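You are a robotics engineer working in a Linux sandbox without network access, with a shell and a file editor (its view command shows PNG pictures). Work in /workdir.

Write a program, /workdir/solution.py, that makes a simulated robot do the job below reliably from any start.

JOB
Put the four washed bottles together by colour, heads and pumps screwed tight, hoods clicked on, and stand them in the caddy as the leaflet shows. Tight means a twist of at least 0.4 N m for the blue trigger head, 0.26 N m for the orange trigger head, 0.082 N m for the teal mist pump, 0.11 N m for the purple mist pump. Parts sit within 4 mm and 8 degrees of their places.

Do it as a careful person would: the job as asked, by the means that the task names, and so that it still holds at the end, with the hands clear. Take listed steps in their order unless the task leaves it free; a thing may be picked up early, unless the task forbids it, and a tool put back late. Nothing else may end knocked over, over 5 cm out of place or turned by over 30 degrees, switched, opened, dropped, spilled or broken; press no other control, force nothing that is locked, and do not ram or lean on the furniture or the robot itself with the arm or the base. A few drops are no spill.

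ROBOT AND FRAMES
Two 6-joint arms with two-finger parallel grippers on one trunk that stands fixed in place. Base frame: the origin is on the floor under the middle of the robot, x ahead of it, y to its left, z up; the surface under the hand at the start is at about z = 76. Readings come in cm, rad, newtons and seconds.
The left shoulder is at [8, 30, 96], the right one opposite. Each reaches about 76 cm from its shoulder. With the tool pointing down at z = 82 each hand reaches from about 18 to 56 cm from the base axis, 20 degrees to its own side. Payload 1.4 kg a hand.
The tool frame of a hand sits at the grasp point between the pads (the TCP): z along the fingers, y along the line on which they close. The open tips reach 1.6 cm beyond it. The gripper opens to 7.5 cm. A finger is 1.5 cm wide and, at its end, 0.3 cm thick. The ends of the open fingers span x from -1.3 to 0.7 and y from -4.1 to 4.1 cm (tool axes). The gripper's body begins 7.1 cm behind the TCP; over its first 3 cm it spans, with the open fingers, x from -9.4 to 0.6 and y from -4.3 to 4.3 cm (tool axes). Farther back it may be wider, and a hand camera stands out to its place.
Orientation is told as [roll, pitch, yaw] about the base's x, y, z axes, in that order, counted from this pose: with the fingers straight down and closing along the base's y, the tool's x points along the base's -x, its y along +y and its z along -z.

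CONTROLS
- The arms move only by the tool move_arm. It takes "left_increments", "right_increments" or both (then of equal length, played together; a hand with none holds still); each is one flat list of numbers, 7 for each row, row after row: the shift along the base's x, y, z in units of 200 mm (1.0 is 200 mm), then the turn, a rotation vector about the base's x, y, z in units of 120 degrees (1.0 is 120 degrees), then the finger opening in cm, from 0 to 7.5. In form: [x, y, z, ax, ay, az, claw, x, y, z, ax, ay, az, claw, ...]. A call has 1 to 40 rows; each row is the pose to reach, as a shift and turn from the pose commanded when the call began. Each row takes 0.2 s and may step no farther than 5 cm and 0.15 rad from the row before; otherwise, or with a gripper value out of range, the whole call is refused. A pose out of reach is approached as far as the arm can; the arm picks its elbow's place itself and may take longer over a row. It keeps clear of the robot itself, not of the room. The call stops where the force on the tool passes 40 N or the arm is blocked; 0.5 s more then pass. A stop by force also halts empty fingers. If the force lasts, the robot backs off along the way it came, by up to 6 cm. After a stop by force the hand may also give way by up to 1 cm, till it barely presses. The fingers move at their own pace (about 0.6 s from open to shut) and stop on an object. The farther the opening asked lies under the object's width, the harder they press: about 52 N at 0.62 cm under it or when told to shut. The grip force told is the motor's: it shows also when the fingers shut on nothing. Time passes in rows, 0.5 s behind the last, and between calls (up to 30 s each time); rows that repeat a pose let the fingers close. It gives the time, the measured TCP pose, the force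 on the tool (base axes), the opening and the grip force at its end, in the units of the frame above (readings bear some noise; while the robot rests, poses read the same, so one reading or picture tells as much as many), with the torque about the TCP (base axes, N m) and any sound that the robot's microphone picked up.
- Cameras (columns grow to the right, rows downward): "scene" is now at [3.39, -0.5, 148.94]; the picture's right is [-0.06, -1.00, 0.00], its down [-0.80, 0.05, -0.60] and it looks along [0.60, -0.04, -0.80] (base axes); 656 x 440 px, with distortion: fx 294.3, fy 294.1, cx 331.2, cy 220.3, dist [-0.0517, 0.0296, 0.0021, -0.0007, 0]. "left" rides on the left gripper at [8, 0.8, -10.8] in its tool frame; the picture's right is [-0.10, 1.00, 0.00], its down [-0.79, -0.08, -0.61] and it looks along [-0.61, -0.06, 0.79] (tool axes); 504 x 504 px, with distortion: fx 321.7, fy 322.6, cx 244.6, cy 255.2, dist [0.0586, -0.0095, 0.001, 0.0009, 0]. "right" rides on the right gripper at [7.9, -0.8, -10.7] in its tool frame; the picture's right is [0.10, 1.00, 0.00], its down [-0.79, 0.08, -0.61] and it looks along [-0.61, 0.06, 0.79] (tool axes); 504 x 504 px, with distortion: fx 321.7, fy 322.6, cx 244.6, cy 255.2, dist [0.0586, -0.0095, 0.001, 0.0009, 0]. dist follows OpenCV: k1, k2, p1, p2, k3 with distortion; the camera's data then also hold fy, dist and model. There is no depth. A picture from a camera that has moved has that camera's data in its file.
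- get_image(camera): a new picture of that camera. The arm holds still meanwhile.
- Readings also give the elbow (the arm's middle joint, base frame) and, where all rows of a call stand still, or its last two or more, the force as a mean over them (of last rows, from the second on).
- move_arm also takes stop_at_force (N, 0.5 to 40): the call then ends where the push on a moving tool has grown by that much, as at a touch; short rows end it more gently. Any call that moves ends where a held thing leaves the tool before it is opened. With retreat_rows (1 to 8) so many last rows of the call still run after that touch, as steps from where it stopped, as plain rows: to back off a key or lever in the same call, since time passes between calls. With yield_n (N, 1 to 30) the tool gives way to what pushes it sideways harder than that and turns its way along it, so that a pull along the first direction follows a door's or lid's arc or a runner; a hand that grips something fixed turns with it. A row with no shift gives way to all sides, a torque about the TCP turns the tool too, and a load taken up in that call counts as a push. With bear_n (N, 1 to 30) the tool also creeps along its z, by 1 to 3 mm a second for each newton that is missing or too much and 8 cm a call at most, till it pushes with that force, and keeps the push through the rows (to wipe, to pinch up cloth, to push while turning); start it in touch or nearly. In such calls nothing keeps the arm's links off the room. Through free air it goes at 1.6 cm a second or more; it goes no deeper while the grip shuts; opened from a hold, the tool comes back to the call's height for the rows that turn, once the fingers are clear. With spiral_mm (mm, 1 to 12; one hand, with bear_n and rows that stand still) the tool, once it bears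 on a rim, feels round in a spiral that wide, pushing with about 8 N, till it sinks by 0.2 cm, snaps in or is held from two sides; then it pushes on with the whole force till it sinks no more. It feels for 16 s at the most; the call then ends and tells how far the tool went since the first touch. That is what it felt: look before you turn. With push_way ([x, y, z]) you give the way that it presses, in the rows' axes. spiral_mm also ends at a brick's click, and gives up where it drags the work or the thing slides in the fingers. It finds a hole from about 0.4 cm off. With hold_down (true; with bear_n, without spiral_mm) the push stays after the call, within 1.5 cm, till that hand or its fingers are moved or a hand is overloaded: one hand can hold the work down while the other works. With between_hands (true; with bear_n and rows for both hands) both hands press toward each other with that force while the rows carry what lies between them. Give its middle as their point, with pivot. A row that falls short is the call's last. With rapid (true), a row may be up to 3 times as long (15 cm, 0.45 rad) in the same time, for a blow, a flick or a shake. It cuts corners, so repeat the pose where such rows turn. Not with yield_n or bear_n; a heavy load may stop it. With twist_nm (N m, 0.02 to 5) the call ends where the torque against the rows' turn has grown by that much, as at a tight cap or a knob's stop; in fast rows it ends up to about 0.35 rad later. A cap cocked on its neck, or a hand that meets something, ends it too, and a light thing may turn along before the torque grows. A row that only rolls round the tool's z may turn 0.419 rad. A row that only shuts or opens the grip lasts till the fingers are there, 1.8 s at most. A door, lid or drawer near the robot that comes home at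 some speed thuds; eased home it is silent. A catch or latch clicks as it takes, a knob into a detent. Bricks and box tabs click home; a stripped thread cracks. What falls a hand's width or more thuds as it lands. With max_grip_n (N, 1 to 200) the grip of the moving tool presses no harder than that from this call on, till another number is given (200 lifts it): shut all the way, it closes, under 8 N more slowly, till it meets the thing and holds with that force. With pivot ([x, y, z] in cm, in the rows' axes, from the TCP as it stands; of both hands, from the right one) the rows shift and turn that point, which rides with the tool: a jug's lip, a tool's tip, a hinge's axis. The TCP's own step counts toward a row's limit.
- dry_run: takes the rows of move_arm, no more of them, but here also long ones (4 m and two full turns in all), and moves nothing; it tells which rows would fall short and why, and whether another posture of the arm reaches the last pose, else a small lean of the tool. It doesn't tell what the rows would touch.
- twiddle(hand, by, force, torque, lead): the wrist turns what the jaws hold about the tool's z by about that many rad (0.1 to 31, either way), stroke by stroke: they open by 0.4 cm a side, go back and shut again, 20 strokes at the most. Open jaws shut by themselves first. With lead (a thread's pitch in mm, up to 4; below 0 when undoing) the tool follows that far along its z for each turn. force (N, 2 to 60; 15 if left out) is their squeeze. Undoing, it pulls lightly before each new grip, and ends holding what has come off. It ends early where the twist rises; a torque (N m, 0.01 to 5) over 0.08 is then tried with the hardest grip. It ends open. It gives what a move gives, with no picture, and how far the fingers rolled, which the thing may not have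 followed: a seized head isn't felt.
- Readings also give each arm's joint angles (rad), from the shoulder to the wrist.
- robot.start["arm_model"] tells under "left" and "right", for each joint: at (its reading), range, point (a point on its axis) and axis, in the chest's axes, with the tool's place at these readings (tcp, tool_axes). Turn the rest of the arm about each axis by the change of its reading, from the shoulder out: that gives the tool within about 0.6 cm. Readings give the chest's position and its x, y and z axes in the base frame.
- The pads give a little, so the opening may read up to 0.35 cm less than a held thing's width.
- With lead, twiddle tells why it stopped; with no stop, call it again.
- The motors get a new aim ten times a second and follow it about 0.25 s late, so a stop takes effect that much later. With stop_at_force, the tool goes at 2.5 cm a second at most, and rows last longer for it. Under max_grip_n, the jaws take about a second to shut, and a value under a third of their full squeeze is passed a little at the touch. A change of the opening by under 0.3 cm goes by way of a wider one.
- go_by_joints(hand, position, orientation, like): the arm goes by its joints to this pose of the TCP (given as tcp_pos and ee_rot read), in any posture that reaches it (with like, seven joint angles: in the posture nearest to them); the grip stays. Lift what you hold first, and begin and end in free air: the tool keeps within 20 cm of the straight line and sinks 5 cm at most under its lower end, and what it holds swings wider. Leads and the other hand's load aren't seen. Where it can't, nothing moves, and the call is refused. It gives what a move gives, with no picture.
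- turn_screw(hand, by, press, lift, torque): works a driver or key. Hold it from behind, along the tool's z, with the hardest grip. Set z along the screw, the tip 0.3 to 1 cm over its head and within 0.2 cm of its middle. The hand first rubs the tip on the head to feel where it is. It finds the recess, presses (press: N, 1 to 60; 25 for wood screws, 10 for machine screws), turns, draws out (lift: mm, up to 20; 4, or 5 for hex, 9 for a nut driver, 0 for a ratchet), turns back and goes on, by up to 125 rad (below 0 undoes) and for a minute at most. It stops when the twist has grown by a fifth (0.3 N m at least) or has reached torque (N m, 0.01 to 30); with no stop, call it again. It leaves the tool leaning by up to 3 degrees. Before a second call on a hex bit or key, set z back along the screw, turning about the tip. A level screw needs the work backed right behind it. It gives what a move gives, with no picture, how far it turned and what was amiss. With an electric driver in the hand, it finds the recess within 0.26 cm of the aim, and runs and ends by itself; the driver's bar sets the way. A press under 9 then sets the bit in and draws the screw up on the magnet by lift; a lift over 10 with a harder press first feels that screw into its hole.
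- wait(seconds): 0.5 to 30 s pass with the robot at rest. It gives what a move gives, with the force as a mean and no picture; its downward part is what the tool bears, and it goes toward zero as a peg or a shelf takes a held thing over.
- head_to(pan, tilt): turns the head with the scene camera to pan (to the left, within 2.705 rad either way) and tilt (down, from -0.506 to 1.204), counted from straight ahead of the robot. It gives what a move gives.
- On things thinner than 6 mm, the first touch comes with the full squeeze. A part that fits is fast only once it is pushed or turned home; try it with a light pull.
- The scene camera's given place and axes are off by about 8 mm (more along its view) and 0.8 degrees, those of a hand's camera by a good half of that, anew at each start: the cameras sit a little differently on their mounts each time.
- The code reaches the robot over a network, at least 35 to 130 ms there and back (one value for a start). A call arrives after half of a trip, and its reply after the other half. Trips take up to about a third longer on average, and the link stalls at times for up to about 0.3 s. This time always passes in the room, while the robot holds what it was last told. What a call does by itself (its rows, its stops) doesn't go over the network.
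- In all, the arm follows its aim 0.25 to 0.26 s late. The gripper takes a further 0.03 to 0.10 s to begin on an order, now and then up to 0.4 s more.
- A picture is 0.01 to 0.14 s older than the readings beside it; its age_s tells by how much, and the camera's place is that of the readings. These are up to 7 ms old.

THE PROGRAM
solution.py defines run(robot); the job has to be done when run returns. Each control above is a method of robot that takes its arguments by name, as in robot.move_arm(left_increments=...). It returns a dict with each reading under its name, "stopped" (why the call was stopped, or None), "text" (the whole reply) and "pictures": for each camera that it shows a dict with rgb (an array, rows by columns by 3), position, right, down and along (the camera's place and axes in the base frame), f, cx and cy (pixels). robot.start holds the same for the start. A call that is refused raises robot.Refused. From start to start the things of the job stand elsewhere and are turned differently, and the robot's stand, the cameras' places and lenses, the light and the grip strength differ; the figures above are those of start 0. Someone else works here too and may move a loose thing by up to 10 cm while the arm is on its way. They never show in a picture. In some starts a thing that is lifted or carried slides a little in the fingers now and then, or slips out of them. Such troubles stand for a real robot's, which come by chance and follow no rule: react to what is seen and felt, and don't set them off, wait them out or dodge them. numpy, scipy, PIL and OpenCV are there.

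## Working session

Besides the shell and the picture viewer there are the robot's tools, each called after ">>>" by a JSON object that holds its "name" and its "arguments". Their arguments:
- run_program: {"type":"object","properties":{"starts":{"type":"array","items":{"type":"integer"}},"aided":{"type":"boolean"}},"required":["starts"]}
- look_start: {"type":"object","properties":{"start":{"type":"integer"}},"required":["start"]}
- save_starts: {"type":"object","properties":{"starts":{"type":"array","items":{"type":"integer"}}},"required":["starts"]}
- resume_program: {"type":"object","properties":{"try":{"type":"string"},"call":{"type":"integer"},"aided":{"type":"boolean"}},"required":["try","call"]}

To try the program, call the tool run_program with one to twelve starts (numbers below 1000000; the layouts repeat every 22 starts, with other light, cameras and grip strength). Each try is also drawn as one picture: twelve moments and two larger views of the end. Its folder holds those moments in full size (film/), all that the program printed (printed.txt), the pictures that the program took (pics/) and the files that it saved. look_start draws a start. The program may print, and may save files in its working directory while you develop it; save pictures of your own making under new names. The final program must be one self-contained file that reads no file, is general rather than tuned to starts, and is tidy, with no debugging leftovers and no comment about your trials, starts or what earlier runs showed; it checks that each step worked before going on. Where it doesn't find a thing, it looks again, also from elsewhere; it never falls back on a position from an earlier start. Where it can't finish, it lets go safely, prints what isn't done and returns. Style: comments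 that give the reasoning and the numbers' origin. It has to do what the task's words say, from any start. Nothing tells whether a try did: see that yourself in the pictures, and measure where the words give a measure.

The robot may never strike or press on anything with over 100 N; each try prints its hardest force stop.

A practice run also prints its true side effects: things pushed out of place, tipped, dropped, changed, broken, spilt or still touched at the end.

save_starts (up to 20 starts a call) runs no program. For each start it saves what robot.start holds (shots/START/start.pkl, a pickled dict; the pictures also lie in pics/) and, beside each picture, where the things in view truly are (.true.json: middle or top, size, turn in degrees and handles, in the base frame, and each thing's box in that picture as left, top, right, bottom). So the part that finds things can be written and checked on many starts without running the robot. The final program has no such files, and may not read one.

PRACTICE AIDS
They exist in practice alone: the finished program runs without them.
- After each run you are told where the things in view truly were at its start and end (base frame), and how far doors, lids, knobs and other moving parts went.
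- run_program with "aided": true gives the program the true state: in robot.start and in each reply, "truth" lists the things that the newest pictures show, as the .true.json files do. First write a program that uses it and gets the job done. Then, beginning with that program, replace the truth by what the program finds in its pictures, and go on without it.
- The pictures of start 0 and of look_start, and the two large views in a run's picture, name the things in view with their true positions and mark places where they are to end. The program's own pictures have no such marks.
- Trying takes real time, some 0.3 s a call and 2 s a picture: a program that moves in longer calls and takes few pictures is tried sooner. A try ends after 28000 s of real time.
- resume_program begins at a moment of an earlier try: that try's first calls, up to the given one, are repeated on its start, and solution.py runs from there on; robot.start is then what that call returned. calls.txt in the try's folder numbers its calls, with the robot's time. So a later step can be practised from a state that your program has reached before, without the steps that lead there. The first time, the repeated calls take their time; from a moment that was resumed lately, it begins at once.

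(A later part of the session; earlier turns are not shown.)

```bash
cd /workdir; cat src/f_cell.py
```

```text
# ---------------------------------------------------------------------------------------------
# The robot and what is known of the things round it
# ---------------------------------------------------------------------------------------------

FULL_OPEN = 7.5
SHUT = 0.1  # empty fingers read 0.0, and 0.23 on a tube
PARKED = np.array([-0.9, -0.2, 1.7, 1.0, 1.57, 0.0])  # raised and swung aside, off the scene camera's view
# The plate that carries the arms, with the margin that the robot keeps from it, both shoulders
# and the camera mast, in the base frame.
PLATE = (17.4, 86.2)  # its front and its top
TRUNK = Shape([Solid(box((-12, PLATE[0]), (-45, 45), (70, PLATE[1])))]
              + [Solid(lathe([(radius, 70), (radius, top)], centre, 10))
                 for centre, radius, top in (((6, 30), 7, 101), ((6, -30), 7, 101), ((-3, 0), 7, 160))])
# The finger racks fill the foot of a hand camera's picture from side to side.
FINGER_RACKS = Shape([Solid(box((-9, 1), (-12, 12), (-9, -6.3)))])


class Thing:
    """A loose part. A bottle's kinds grow as further parts go on it."""

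    def __init__(self, colour, kind):
        self.colour, self.kinds = colour, (kind,)
        self.pose = None
        self.missing, self.inspected, self.stationed, self.stuck = True, False, False, False
        self.tight = self.clicked = False
        self.turned = 0.0  # how far its pump or head has been turned on it
        self.pushes = self.searches = self.losses = self.jams = 0

    def __str__(self):
        return f"{self.colour} {'bottle' if len(self.kinds) > 1 else self.kinds[0]}"

    @property
    def shape(self):
        return model(self.colour, self.kinds, self.tight)

    @property
    def middle(self):
        return at(self.pose, self.shape.centre)

    @property
    def standing(self):
        return self.pose[2, 2] > 0.99

    @property
    def round(self):
        return self.shape.round


class Arm(Calibration):
    def __init__(self, hand, base):
        super().__init__(hand, base)
        self.claw = FULL_OPEN  # the opening last asked for
        self.held = self.grip = None  # the thing in the fingers and its pose in the tool frame
        self.pick = None  # the grasp that the fingers are in or about to take
        self.snagged = False  # a thing has slid off its grasp, but is still caught in the fingers
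        self.refuge = None  # while the hand is among things: a pose that it can go straight back to
        self.parked = False
        self.shy = 0.0  # a further margin from the trunk, after the robot has stopped the arm there

    def read(self, reply):
        def value(name):
            return np.array(reply[f'{self.hand}_{name}'], float)
        self.reading = pose(value('tcp_pos'), Rotation.from_euler('xyz', value('ee_rot')).as_matrix()) @ TOOL_DOWN
        self.q = np.delete(value('joint angles'), 2)
        self.opening = float(value('opening'))
        self.force, self.torque = value('ft_force'), value('torque')
        self.moved_to(self.q)
        self.locate()

    def locate(self):
        self.pose = self.tool(self.q)
        if self.held:
            self.held.pose = self.pose @ self.grip

    @property
    def load(self):
        return (self.held.shape, self.grip) if self.held else None

    def shapes(self, q=None, opening=None):
        """The arm as an obstacle."""
        joints, T = self.body(self.q if q is None else q)
        motor = joints[3] + np.outer([3.5, 9], self.motor_way(joints))
        links = [(joints[0], joints[1], 4.5), (joints[1], joints[2], 4), (joints[2], joints[3], 3.8), (*motor, 3.8)]
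        found = [(rod(round(norm(b - a)), radius), pose(a, swing(UP, unit(b - a)))) for a, b, radius in links]
        return found + fingers(T, self.opening if opening is None else opening) + [(PALM, T), (CAMERA_BODY[self.hand], T)]

    def motor_way(self, joints):
        """The side bend's motor stands off the wrist point along that joint's axis."""
        across = unit(np.cross(joints[..., 1, :] - joints[..., 0, :], joints[..., 2, :] - joints[..., 1, :]))
        return np.cross(unit(joints[..., 3, :] - joints[..., 2, :]), across)


@lru_cache(None)
def rod(length, radius):
    return Shape([Solid(lathe([(radius, -1), (radius, length + 1)], sides=8))])


class Cell:
    """Moves the arms, takes pictures, and keeps the poses of arms and things in the kit frame."""

    def __init__(self, robot):
        self.robot = robot
        self.things = [Thing(colour, kind) for colour, closure in CLOSURE.items()
                       for kind in ('body', closure, 'hood')[:3 if closure == 'pump' else 2]]
        self.mats = dict.fromkeys(('scene', *SIDE), np.float32([0.16, -0.29, 4.3]))  # each camera's last view of the mat
        self.wary = False  # something is lost, and may stand anywhere
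        self.arms = {hand: Arm(hand, HOME) for hand in SIDE}
        self.read(robot.start)

    def read(self, reply):
        self.reply = reply
        for arm in self.arms.values():
            arm.read(reply)
        self.listen(reply)
        for arm in self.arms.values():
            if arm.held and arm.opening < max(SHUT, arm.pick.width - 0.6):
                thing, arm.held, arm.snagged = arm.held, None, arm.opening > SHUT
                thing.missing = True
                raise Failed(f'the {thing} slipped in the fingers')

    def listen(self, reply):
        """A hood snaps as it takes, and pops if it comes loose again."""
        misters = [t for t in self.things if 'pump' in t.kinds[1:] and t.pose is not None]
        for sound in re.findall('snap|pop', reply['text'].partition('heard:')[2]) if misters else ():
            nearest = min(misters, key=lambda t: min(norm(t.middle - arm.pose[:3, 3]) for arm in self.arms.values()))
            nearest.clicked = sound == 'snap'

    def note(self, *what):  # DEV
        pass  # DEV

    def other(self, arm):
        return self.arms[OTHER[arm.hand]]

    def free_arms(self):
        return [arm for arm in self.arms.values() if not arm.held]

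    def holder(self, thing):
        return next((arm for arm in self.arms.values() if arm.held is thing), None)

    def part(self, colour, kind):
        """That part, or None once it is on its bottle."""
        return next((t for t in self.things if (t.colour, t.kinds[0]) == (colour, kind)), None)

    def join(self, bottle, part):
        bottle.kinds += part.kinds
        self.things.remove(part)

    def take_apart(self, bottle):
        """Counts the last part that went on a bottle as a thing of its own again, and returns it."""
        part, bottle.kinds = Thing(bottle.colour, bottle.kinds[-1]), bottle.kinds[:-1]
        part.pose = None if bottle.pose is None else bottle.pose @ pose(STARTED.get(part.kinds[0], HOOD_SEAT) * UP)
        part.missing, bottle.losses = bottle.missing, 0
        self.things.append(part)
        return part

    @property
    def base(self):
        return self.arms['left'].base

    def loose(self, *without):
        return [(t.shape, t.pose) for t in self.things if t.pose is not None and t not in without]

    def scenery(self, *without):
        """The furniture and the things that are in no hand."""
        return FIXTURES + self.loose(*without, *(arm.held for arm in self.arms.values()))

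    def move(self, arm, steps, **options):
        """One call of move_arm; each of the steps is a shift in cm and a turn in rad."""
        rows = np.c_[np.array(steps) / np.repeat([20, 120 * DEG], 3), np.full(len(steps), arm.claw)]
        try:
            reply = self.robot.move_arm(**{f'{arm.hand}_increments': rows.ravel().tolist()}, **options)
        except self.robot.Refused as reason:
            raise Failed(f'the robot refused a move: {reason}')
        self.read(reply)

    def play(self, arm, postures, **options):
        """Runs through postures, one a row. Returns why the robot stopped, or None."""
        last, poses, arm.parked = arm.reading, forward(arm.hand, postures), False
        while len(poses):
            # A call ends before half a turn, where its rotation vectors would flip.
            steps = step_between(last, poses[:40], last[:3, 3])
            count = int(np.argmax(np.r_[norm(steps[:, 3:], axis=1) > 2.9, True]))
            self.move(arm, steps[:count], **options)
            arm.shy = min(arm.shy + 0.6 * ("meet the robot's body" in self.reply['text']), 1.8)
            if self.reply['stopped'] or 'out of reach' in self.reply['text']:
                return self.reply['stopped'] or 'out of reach'
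            last, poses = poses[count - 1], poses[count:]

    def follow(self, arm, path, speed=1.0, **options):
        """Follows a dense path of postures. At speed 1 a row goes 3.5 cm or 0.12 rad, well inside
        the rows' limits; the first and last rows are shorter, so as not to fling what is held."""
        path = np.vstack([arm.q, path])
        T = forward(arm.hand, path)
        turns = norm(rotvec(T[1:, :3, :3] @ np.swapaxes(T[:-1, :3, :3], 1, 2)), axis=1)
        effort = np.max([norm(np.diff(T[:, :3, 3], axis=0), axis=1) / 3.5, turns / 0.12,
                         abs(np.diff(path, axis=0)).max(1) / 0.16], 0)
        effort = np.r_[0, np.cumsum(effort + 1e-9)] / speed
        steps = np.r_[0.5, np.ones(max(0, int(np.ceil(effort[-1])) - 1)), 0.5]
        stops = np.cumsum(steps) / steps.sum() * effort[-1]
        return self.play(arm, np.transpose([np.interp(stops, effort, joint) for joint in path.T]), **options)

    def line(self, arm, T, speed=0.35, partly=False, **options):
        """Moves the tool straight to T or, if partly will do, as far as it reaches."""
        path = arm.posture(blend(arm.pose, T, np.linspace(0, 1, 25)[1:]))
        count = np.argmax(np.r_[leeway(path) < min(0, leeway(arm.q)) - 0.02, True])
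        if count < len(path) and not partly:
            raise Failed(f'the {arm.hand} arm cannot go straight there')
        return self.follow(arm, path[:count], speed, **options) if count else None

    def settle(self, arm, T, tolerance=0.1, point=(0, 0, 0)):
        """The soft joints stop short; rows count from the last command, so asking for the rest
        helps. A joint that breaks loose tends to overshoot, hence not all of the rest. What counts
        is the place of a point given in the tool frame. It does not insist against a force."""
        for part in (0.9, 0.7, 0.7, 0.7):
            pivot = at(arm.pose, point)
            error = step_between(arm.pose, T, pivot)
            if norm(error[:3]) < tolerance and norm(error[3:]) < 0.8 * DEG or norm(arm.force) > 15:
                break
            self.line(arm, nudged(arm.pose, part * error, pivot), partly=True)

    def jaws(self, arm, opening, force=200):
        arm.claw = float(np.clip(opening, 0, FULL_OPEN))
        self.move(arm, [[0] * 6], max_grip_n=force)

    def picture(self, camera):
        reply = self.robot.get_image(camera=camera)
        self.listen(reply)
        return reply['pictures'][camera]

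    def hand_view(self, arm):
        """A picture from a hand. The furniture in it tells where that hand truly is."""
        view = View(self.picture(arm.hand), arm.pose @ arm.mount)
        tool = inv(arm.mount)
        view.robot = [(s, T, 0.12) for s, T in fingers(tool, arm.opening) + [(FINGER_RACKS, tool)]]
        blockers = [(s, T, 0.2) for s, T in self.loose() + self.other(arm).shapes()]
        pivot = arm.pose[:3, 3]
        doubt = 1.5 * arm.doubt(arm.q, pivot)
        tries = 4 if np.trace(doubt[:3, :3]) > 0.3 else 1
        fit = max((Fit([view], LANDMARKS, pivot, doubt, blockers) for _ in range(tries)), key=lambda f: f.support)
        self.note('text', f'kit {arm.hand[0]} n{fit.count} sup{fit.support:.2f}', fit.step * [1, 1, 1, 57, 57, 57], 'doubt', np.sqrt(np.diag(doubt / 1.5)) * [1, 1, 1, 57, 57, 57])
        if fit.support > 0.6 and fit.count > 50:
            arm.learn(arm.q, inv(fit.move) @ arm.pose, fit.weight / 2, pivot)
            arm.locate()
        view.pose = arm.pose @ arm.mount
        self.dress(view, [self.other(arm)])
        self.mats[arm.hand] = view.find_mat([(s, T, 0.3) for s, T in FURNITURE + self.loose()], self.mats[arm.hand])
        return view

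    def dress(self, view, arms):
        """Notes which parts of the robot stand in a view's way."""
        view.robot += [(s, inv(view.pose) @ T, 0.3) for arm in arms for s, T in arm.shapes()]

    def scene_view(self):
        picture = self.picture('scene')
        view = View(picture, self.base @ camera_pose(picture))
        self.dress(view, self.arms.values())
        blockers = [(s, T, 0.2) for s, T in self.loose()]
        fit = max((Fit([view], LANDMARKS, view.pose[:3, 3], spread(0.8, 0.8), blockers) for _ in range(2)),
                  key=lambda f: f.support)
        if fit.support > 0.6:
            view.pose = inv(fit.move) @ view.pose
        self.mats['scene'] = view.find_mat([(s, T, 0.3) for s, T in FURNITURE + self.loose()], self.mats['scene'])
        return view

    def find_kit(self):
        """Finds the caddy and its surroundings anywhere in front of the robot, and so the robot's
        place in the kit frame. The bench is level, which leaves x, y and the turn."""
        picture = self.picture('scene')
        view = View(picture, camera_pose(picture))
        self.dress(view, self.arms.values())
        best = None
        for x, y in itertools.product((42, 49, 56), (-19, -12, -5, 2, 9)):
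            kit = pose([x, y, 0])
            for cover in (spread([3, 3, 0.6], [0.6, 0.6, 2]), spread(0.6, 0.6)):
                fit = Fit([view], [(s, kit @ T) for s, T in LANDMARKS], at(kit, 78 * UP), cover)
                kit = fit.move @ kit
            if best is None or fit.support > best[0]:
                best = fit.support, kit
        if best[0] < 0.7:
            return False
        camera = inv(best[1]) @ view.pose
        turn = spin(2, rotvec(best[1][:3, :3].T)[2])
        base = shifted(turn, (camera[:3, 3] - at(turn, view.pose[:3, 3])) * [1, 1, 0])
        self.arms = {hand: Arm(hand, base) for hand in SIDE}
        self.read(self.reply)
        return True

    def find_fingers(self, arm):
        """A hand camera sits up to a centimetre from its nominal place; the open fingers show how."""
        view = View(self.picture(arm.hand), MOUNT[arm.hand])
        roots = [(Shape([Solid(box((-9.4, 1.5), (-9, 9), (-9, -5)))]), HOME, 0)]
        fit = max((Fit([view], fingers(HOME, arm.opening), view.pose[:3, 3], spread(0.45, 0.4), roots, 3)
                   for _ in range(4)), key=lambda f: f.support)
        arm.mount = inv(fit.move) @ view.pose
        return fit.support > 0.85
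```

```bash
cd /workdir; cat src/j_screw.py; tail -75 runs/037_start140/calls.txt | tr '\n' ';'; ls runs/037_start140/pics | tail -8
```

```text
# ---------------------------------------------------------------------------------------------
# Screwing. A bottle on the mat just spins along, and beside the upper hand there is no room for
# a second one down there. So one stroke on the mat starts the thread, and the rest is done in
# the air, with the other hand round the bottle.
# ---------------------------------------------------------------------------------------------

TIGHT = {'blue': 0.4, 'orange': 0.26, 'teal': 0.082, 'purple': 0.11}  # N m, from the job
AIR_STROKE = 2.4
THREAD = {'pump': 450 * DEG, 'head': 530 * DEG}  # the turn from where a thread takes to its seat


def on_neck(closure, bottle):
    """Whether a collar rests on a bottle's neck or on its lip, with the tube inside. Nothing else
    holds it up there, so it counts even if the bottle has slid a little since it was seen."""
    T = inv(bottle.pose) @ closure.pose
    return bottle.standing and norm(T[:2, 3]) < 2 and -0.8 < T[2, 3] - LOOSE[closure.kinds[0]] < 1.2 and T[2, 2] > 0.93


def seated(closure, bottle):
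    """A collar that is caught on the lip stands 0.75 to 0.85 cm higher than one that is over the neck."""
    return (inv(bottle.pose) @ closure.pose)[2, 3] < LOOSE[closure.kinds[0]] + 0.42


def seat(cell, arm, bottle):
    """Lowers a held collar over the neck, in which the tube already is. It has some 1.5 mm of play;
    if it lands on the lip, it hops round in a ring. Sliding would only rock the light bottle."""
    closure = arm.held
    for hop in np.vstack([0 * UP, ring(0.2, 0, sides=3), -ring(0.2, 0, sides=3), ring(0.38, 0, sides=8)]):
        upright = swing(closure.pose[:3, 2], bottle.pose[:3, 2]) @ closure.pose[:3, :3]
        T = pose(at(bottle.pose, LOOSE[closure.kinds[0]] * UP) + hop, upright) @ inv(arm.grip)
        cell.settle(arm, shifted(T, 1.15 * UP), 0.08, arm.grip[:3, 3])
        creep(cell, arm, shifted(T, 0.3 * UP))
        touch_down(cell, arm, 4)
        cell.note('text', 'SEAT', hop, (inv(bottle.pose) @ closure.pose)[:3, 3])
        if seated(closure, bottle):
            return
        cell.line(arm, shifted(arm.pose, 0.5 * UP))
    raise Failed(f'the {closure} does not go over its neck')


def insert(cell, closure, bottle):
    """Feeds a pump's or head's tube into the neck till the collar rests on it, and starts the thread."""
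    kind, (_, neck, lip) = closure.kinds[0], BODIES[bottle.colour]
    drop = lip + 0.6 + TUBE[kind] - LOOSE[kind]  # the tube's tip 0.6 over the lip
    arm, goal = fetch_for(cell, closure, bottle, LOOSE[kind], drop, twisting=2)
    if prod(cell, arm):
        return
    goal = inv(bottle.pose) @ goal
    bring(cell, arm, bottle.pose @ goal, drop, bottle, exactly=True)
    for height in (drop - 2.5, 1.4):
        creep(cell, arm, shifted(bottle.pose @ goal @ inv(arm.grip), height * UP))
        sight(cell, arm, bottle)
        axis = inv(bottle.pose) @ closure.pose
        if norm(at(axis, (lip - axis[2, 3]) * UP)[:2]) > neck:
            raise Failed(f'the tube of the {closure} missed the neck')
    seat(cell, arm, bottle)
    start_thread(cell, closure, bottle)


def turn(cell, arm, by, speed=1.0, **options):
    """Turns what is held clockwise about its own axis."""
    angles = np.linspace(0, by, int(abs(by) / 0.05) + 2)[1:]
    return cell.follow(arm, arm.posture(arm.held.pose @ spin(2, -angles) @ inv(arm.grip)), speed, **options)


def rolled(arm, since):
    return norm(rotvec(arm.pose[:3, :3] @ since[:3, :3].T))


def turning_room(arm, thing, tool, obstacles):
    """How far back and how far on an arm can turn a standing thing with that grasp."""
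    found = []
    for way in (-1, 1):
        q = arm.posture(thing.pose @ spin(2, -way * np.arange(1, 44) * 0.1) @ tool)
        free = (leeway(q) > 0.1) & (clearance(arm, q, 3.0, obstacles) > 0.4)
        found.append(0.1 * np.argmin(np.r_[free, False]))
    return found


def twisting_pick(cell, thing, bottle):
    """A grasp from straight above that can turn a pump or head through the longest stroke, or None."""
    # The collar sinks as it is screwed on, so the fingertips keep that much farther off the shoulder.
    others = cell.scenery(thing, bottle)
    obstacles, found = others + [(bottle.shape, shifted(bottle.pose, 0.6 * UP))] * (thing is not bottle), []
    for arm in cell.free_arms():
        grasps = Grasps(thing.shape, thing.pose, 3000, Goal(thing.pose, 3, from_above=True))
        grasps.keep(grasps.twists)
        for pick in find_picks(arm, thing.shape, thing.pose, 3, obstacles, grasps)[:12]:
            back, on = turning_room(arm, thing, pick.tool, others)
            found.append((pick.merit + 3 * min(back + on, MAT_STROKE) + 0.3 * on, pick))
    return max(found, key=lambda f: f[0], default=(0, None))[1]


def mat_stroke(cell, arm, bottle, way, force):
    """Turns a held pump or head on (way 1) or off (-1) while it presses its bottle on the mat. A short
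    lift then shows whether the bottle hangs from it; if so, the two are one thing from here on."""
    closure, kind = arm.held, arm.held.kinds[0]
    back, on = turning_room(arm, closure, inv(arm.grip), cell.scenery(closure, bottle))[::way]
    back, arm.refuge = min(back, max(MAT_STROKE - on, 0)), None  # from here on the bottle may hang from it
    # The collar is to start square on its neck, so it is set upright once the wrist has turned.
    upright = pose(closure.pose[:3, 3], swing(closure.pose[:3, 2], UP) @ closure.pose[:3, :3]) @ spin(2, way * back)
    turn(cell, arm, -way * back)
    see_held(cell, arm, look(cell, arm))
    cell.settle(arm, upright @ inv(arm.grip), 0.12, arm.grip[:3, 3])
    touch_down(cell, arm, 5)
    bottle.turned += way * min(back + on, MAT_STROKE)
    turn(cell, arm, way * min(back + on, MAT_STROKE), bear_n=force, push_way=[0, 0, -1])
    down, standing = arm.pose, closure.pose @ pose(-LOOSE[kind] * UP)
    creep(cell, arm, shifted(down, 3 * UP))
    view, supports = cell.hand_view(arm), []
    see_held(cell, arm, view)
    for bottle.pose in (closure.pose @ pose(-STARTED[kind] * UP), standing):
        level(bottle)
        cover = without_spin(bottle, spread(0.15, 0.7))
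        supports.append(Fit([view], [(bottle.shape, bottle.pose)], bottle.middle, cover, in_the_way(cell, bottle), 3).support)
    cell.note('text', 'hanging, standing', supports)
    if supports[0] < max(supports[1], 0.8):  # a bottle that hangs matches under 90 to 100 % of its outline
        arm.refuge = shifted(down, (TUBE[kind] + 1.5) * UP)
        see_resting(cell, arm, bottle, view)
        return False
    cell.join(bottle, closure)
    arm.held, arm.grip = bottle, arm.grip @ pose(-STARTED[kind] * UP)
    arm.locate()
    return True


def start_thread(cell, closure, bottle):
    """Turns a pump or head that sits on its neck till the bottle hangs from it."""
    arm, depth, obstacles = cell.holder(closure), TUBE[closure.kinds[0]] + 1, cell.scenery(closure, bottle)
    if arm and not (arm.pick.twists and sum(turning_room(arm, closure, inv(arm.grip), obstacles)) > 2.8):
        if not seated(closure, bottle):
            seat(cell, arm, bottle)
        return let_go(cell, arm)
    if not arm:
        pick = twisting_pick(cell, closure, bottle)
        if not pick:  # the bottle has to move first, and for that the closure comes off again
            pick = find_transfer(cell, closure, depth, stopovers(cell, closure))
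            if not pick:
                raise Failed(f'no hand reaches the {closure}')
            bottle.stationed = False
            return take(cell, closure, pick)
        grasp(cell, closure, pick)
        arm = pick.arm
    if arm.refuge is None:
        arm.refuge = shifted(arm.pose, (depth + 0.5) * UP)
    park(cell, cell.other(arm))
    see_held(cell, arm, look(cell, arm))
    bottle.jams, bottle.turned = 0, 0.0
    for force in (10, 14, 18):
        if not seated(closure, bottle):
            seat(cell, arm, bottle)
        if mat_stroke(cell, arm, bottle, 1, force):
            return
    raise Failed(f'the thread of the {closure} does not take')


def unscrew(cell, bottle):
    """Undoes a thread that keeps jamming, and starts it anew."""
    pick = twisting_pick(cell, bottle, bottle) if bottle.standing and not cell.holder(bottle) else None
    if not pick:
        return restation(cell, bottle)
    grasp(cell, bottle, pick)
    arm, closure, bottle.stationed = pick.arm, cell.take_apart(bottle), True
    arm.held, arm.grip = closure, arm.grip @ pose(STARTED[closure.kinds[0]] * UP)
    arm.locate()
    if mat_stroke(cell, arm, bottle, -1, 16):
        raise Failed(f'the {closure} does not come off')
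    start_thread(cell, closure, bottle)


def find_meeting(cell, arm):
    """A pose in the air for the held bottle, at the start of a stroke, and a Pick for the other
    hand, such that both hands have room all through the stroke. That hand comes a little from
    below, which it can when the bottle's bottom is swung toward it and away from the robot."""
    other, shape, count = cell.other(arm), arm.held.shape, 20000
    places = RNG.uniform([28, -15, 84], [50, 15, 98], (count, 3))
    tilts = RNG.normal([-30 * SIDE[arm.hand], -15, 0], [12, 10, 0], (count, 3)) * DEG
    T = unrolled(arm, arm.base @ pose(places, rot(tilts)), arm.grip)
    sweep = spin(2, np.linspace(AIR_STROKE, -AIR_STROKE, 7) / 2) @ inv(arm.grip)
    ease = leeway(arm.posture(T[:, None] @ sweep[::2])).min(1)
    T, ease = T[np.argsort(-ease)[:count // 2]], -np.sort(-ease)[:count // 2]
    grasps = Grasps(shape, pose(99 * UP), 30000, handles=['body'])
    height, lean = grasps.tool[:, 2, 3], np.arccos(-grasps.tool[:, 2, 2])
    grasps.keep((height > 2.2) & (height < (3.3 if shape.round else 4.5)) & (lean > (95 if shape.round else 80) * DEG)
                & (grasps.merit > grasps.merit.max() - 0.2))
    if not shape.round:  # trigger and nozzle sweep round 4.6 cm from the axis, and need 2 cm more
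        hands = (hand_points(other.hand, tool, width)[0].T for tool, width in zip(grasps.tool, grasps.width))
        grasps.keep(np.array([np.hypot((np.hypot(x, y) - 4.6).clip(0), (SEAT['head'] - z).clip(0)).min() > 2
                              for x, y, z in hands]))
    i, k = RNG.integers(len(T), size=60000), RNG.integers(len(grasps.tool), size=60000)
    tools = T[i] @ grasps.tool[k]
    ease = np.minimum(ease[i], np.minimum(*(leeway(other.posture(backed(tools, back))) for back in (0, 7))))
    obstacles, best = cell.scenery(), (0.8, None)
    merits = 2 * np.minimum(ease, 0.35) + T[i, 2, 2] - 0.02 * peril(at(T[i], shape.centre))
    for j in np.argsort(-merits - RNG.uniform(0, 0.1, len(i)))[:300]:
        holding = other.posture(np.array([backed(tools[j], back) for back in (0, 3.5, 7)]))
        turning = arm.posture(T[i[j]] @ sweep)
        gap = min(clearance(other, holding, FULL_OPEN, obstacles + arm.shapes(turning[0])).min(),
                  clearance(arm, turning, arm.opening, obstacles + other.shapes(holding[0], FULL_OPEN)).min(),
                  gaps(carry(T[i[j]], shape.skin(0.7)), obstacles, 2).min())
        best = (gap, j) if ease[j] > 0.1 and gap > best[0] else best
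        if best[0] > 1.7:
            break
    if best[1] is None:
        raise Failed('no room for both hands at the bottle')
    pick = Pick(other, grasps, k[best[1]], 0, 0)
    pick.tool, pick.opening = spin(2, -AIR_STROKE / 2) @ pick.tool, FULL_OPEN
    return T[i[best[1]]] @ spin(2, AIR_STROKE / 2), pick


def tighten(cell, bottle):
    """Screws a started pump or head home while the other hand holds the bottle."""
    arm = cell.holder(bottle)
    if not (arm and arm.pick.twists):
        pick = twisting_pick(cell, bottle, bottle) if bottle.standing and not arm else None
        if not pick:
            return restation(cell, bottle)
        take(cell, bottle, pick)
        arm = pick.arm
    other = cell.other(arm)
    start, pick = find_meeting(cell, arm)
    park(cell, other)
    cell.jaws(other, FULL_OPEN)
    travel(cell, arm, arm.posture(start @ inv(arm.grip)))
    see_held(cell, arm, cell.hand_view(arm))
    travel(cell, other, other.posture(backed(bottle.pose @ pick.tool, 6.5)))
    start, view = arm.pose, cell.hand_view(other)
    doubt = spread(0.2, 1) + other.doubt(other.q, bottle.middle) + arm.doubt(arm.q, bottle.middle)
    if not refit(cell, bottle, [view], 2 * doubt, 4):
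        raise Failed(f'the {other.hand} hand does not see the {bottle}')
    other.pick, other.refuge = pick, other.pose
    come_in(cell, other, bottle.pose @ pick.tool)
    screw_home(cell, arm, start, pick.width)
    # An early stop is something in the way or a cocked collar, unless it comes again, from another
    # pose, farther on than a cocked one would turn.
    if bottle.turned > (MAT_STROKE + 1.5 if bottle.jams else 0.85 * THREAD[bottle.kinds[1]]):
        bottle.tight = True
        arm.grip = arm.grip @ pose((STARTED[bottle.kinds[1]] - SEAT[bottle.kinds[1]]) * UP)
    else:
        print(f'the thread of the {bottle} stops too early')
        back = min(rolled(arm, start), 1.2)
        bottle.jams, bottle.turned = bottle.jams + 1, bottle.turned - back
        turn(cell, arm, -back, 0.5)
    retreat(cell, other)
    park(cell, other)


def screw_home(cell, arm, start, width):
    """The twist rises over the thread's last 30 degrees and then meets a hard stop. It is read to
    some 0.1 N m, so the aim lies well above what the job asks. The holding hand grips only so hard
    that it slips at a little more (at 0.47 times force times width), which spares the thread."""
    other = cell.other(arm)
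    aim = 1.5 * TIGHT[arm.held.colour] + 0.2
    for _ in range(8):
        cell.jaws(other, 0, (aim + 0.25) / (0.47 * width / 100))
        if abs(other.opening - width + 0.1) > 0.4:
            raise Failed(f'the {other.hand} hand missed the {arm.held}')
        done, careful, reached = 0.0, 0, 0
        while done < AIR_STROKE - 0.1:
            before = arm.pose
            if careful:
                stopped = turn(cell, arm, 0.05)
            else:
                stopped = turn(cell, arm, AIR_STROKE - done, 0.7, twist_nm=0.22)
            done += max(rolled(arm, before), 0.04)
            arm.held.turned += rolled(arm, before)
            twist = (arm.torque - other.torque) @ arm.held.pose[:3, 2] / 2
            cell.note('text', f'twist {twist:.2f} done {done:.2f}')
            careful = 3 if stopped or twist > 0.2 else max(careful - 1, 0)
            reached = reached + 1 if twist > aim else 0
            if reached == 2:
                return
        cell.jaws(other, FULL_OPEN)
        turn(cell, arm, -rolled(arm, start))
        cell.settle(arm, start, 0.15, at(arm.grip, 3 * UP))
    raise Failed(f'the {arm.held} does not come tight')
338 751.0 s move_arm;339 751.1 s get_image;340 752.3 s move_arm;341 753.3 s move_arm;342 754.3 s move_arm;343 755.3 s move_arm;344 756.4 s move_arm;345 757.4 s move_arm;346 759.0 s move_arm;347 760.0 s move_arm;348 764.3 s move_arm;349 765.3 s move_arm;350 767.8 s move_arm;351 767.9 s get_image;352 771.8 s move_arm;353 771.9 s get_image;354 777.3 s move_arm;355 777.4 s get_image;356 778.6 s move_arm;357 779.6 s move_arm;358 781.4 s move_arm;359 781.5 s get_image;360 781.7 s get_image;361 784.4 s move_arm;362 784.5 s get_image;363 784.7 s get_image;364 785.9 s move_arm;365 786.9 s move_arm;366 787.9 s move_arm;367 788.9 s move_arm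;368 789.9 s move_arm;369 791.4 s move_arm;370 792.6 s move_arm;371 793.4 s move_arm;372 794.3 s move_arm;373 795.1 s move_arm;374 796.7 s move_arm;375 798.2 s move_arm;376 799.8 s move_arm;377 801.3 s move_arm;378 802.1 s move_arm;379 803.0 s move_arm;380 803.8 s move_arm;381 804.6 s move_arm;382 805.5 s move_arm;383 806.3 s move_arm;384 807.2 s move_arm;385 808.0 s move_arm;386 808.9 s move_arm;387 809.7 s move_arm;388 810.5 s move_arm;389 811.4 s move_arm;390 812.2 s move_arm;391 813.1 s move_arm;392 814.0 s move_arm;393 814.8 s move_arm;394 815.7 s move_arm;395 816.5 s move_arm;396 817.4 s move_arm;397 818.2 s move_arm;398 819.1 s move_arm;399 819.9 s move_arm;400 820.8 s move_arm;401 821.6 s move_arm;402 822.5 s move_arm;403 823.3 s move_arm;404 824.2 s move_arm;405 825.0 s move_arm;406 825.9 s move_arm;407 826.7 s move_arm;408 827.6 s move_arm;409 828.4 s move_arm;410 829.2 s move_arm;411 830.1 s move_arm;412 830.9 s move_arm;404_right.json
404_right.png
405_left.json
405_left.png
407_right.json
407_right.png
408_left.json
408_left.png
```

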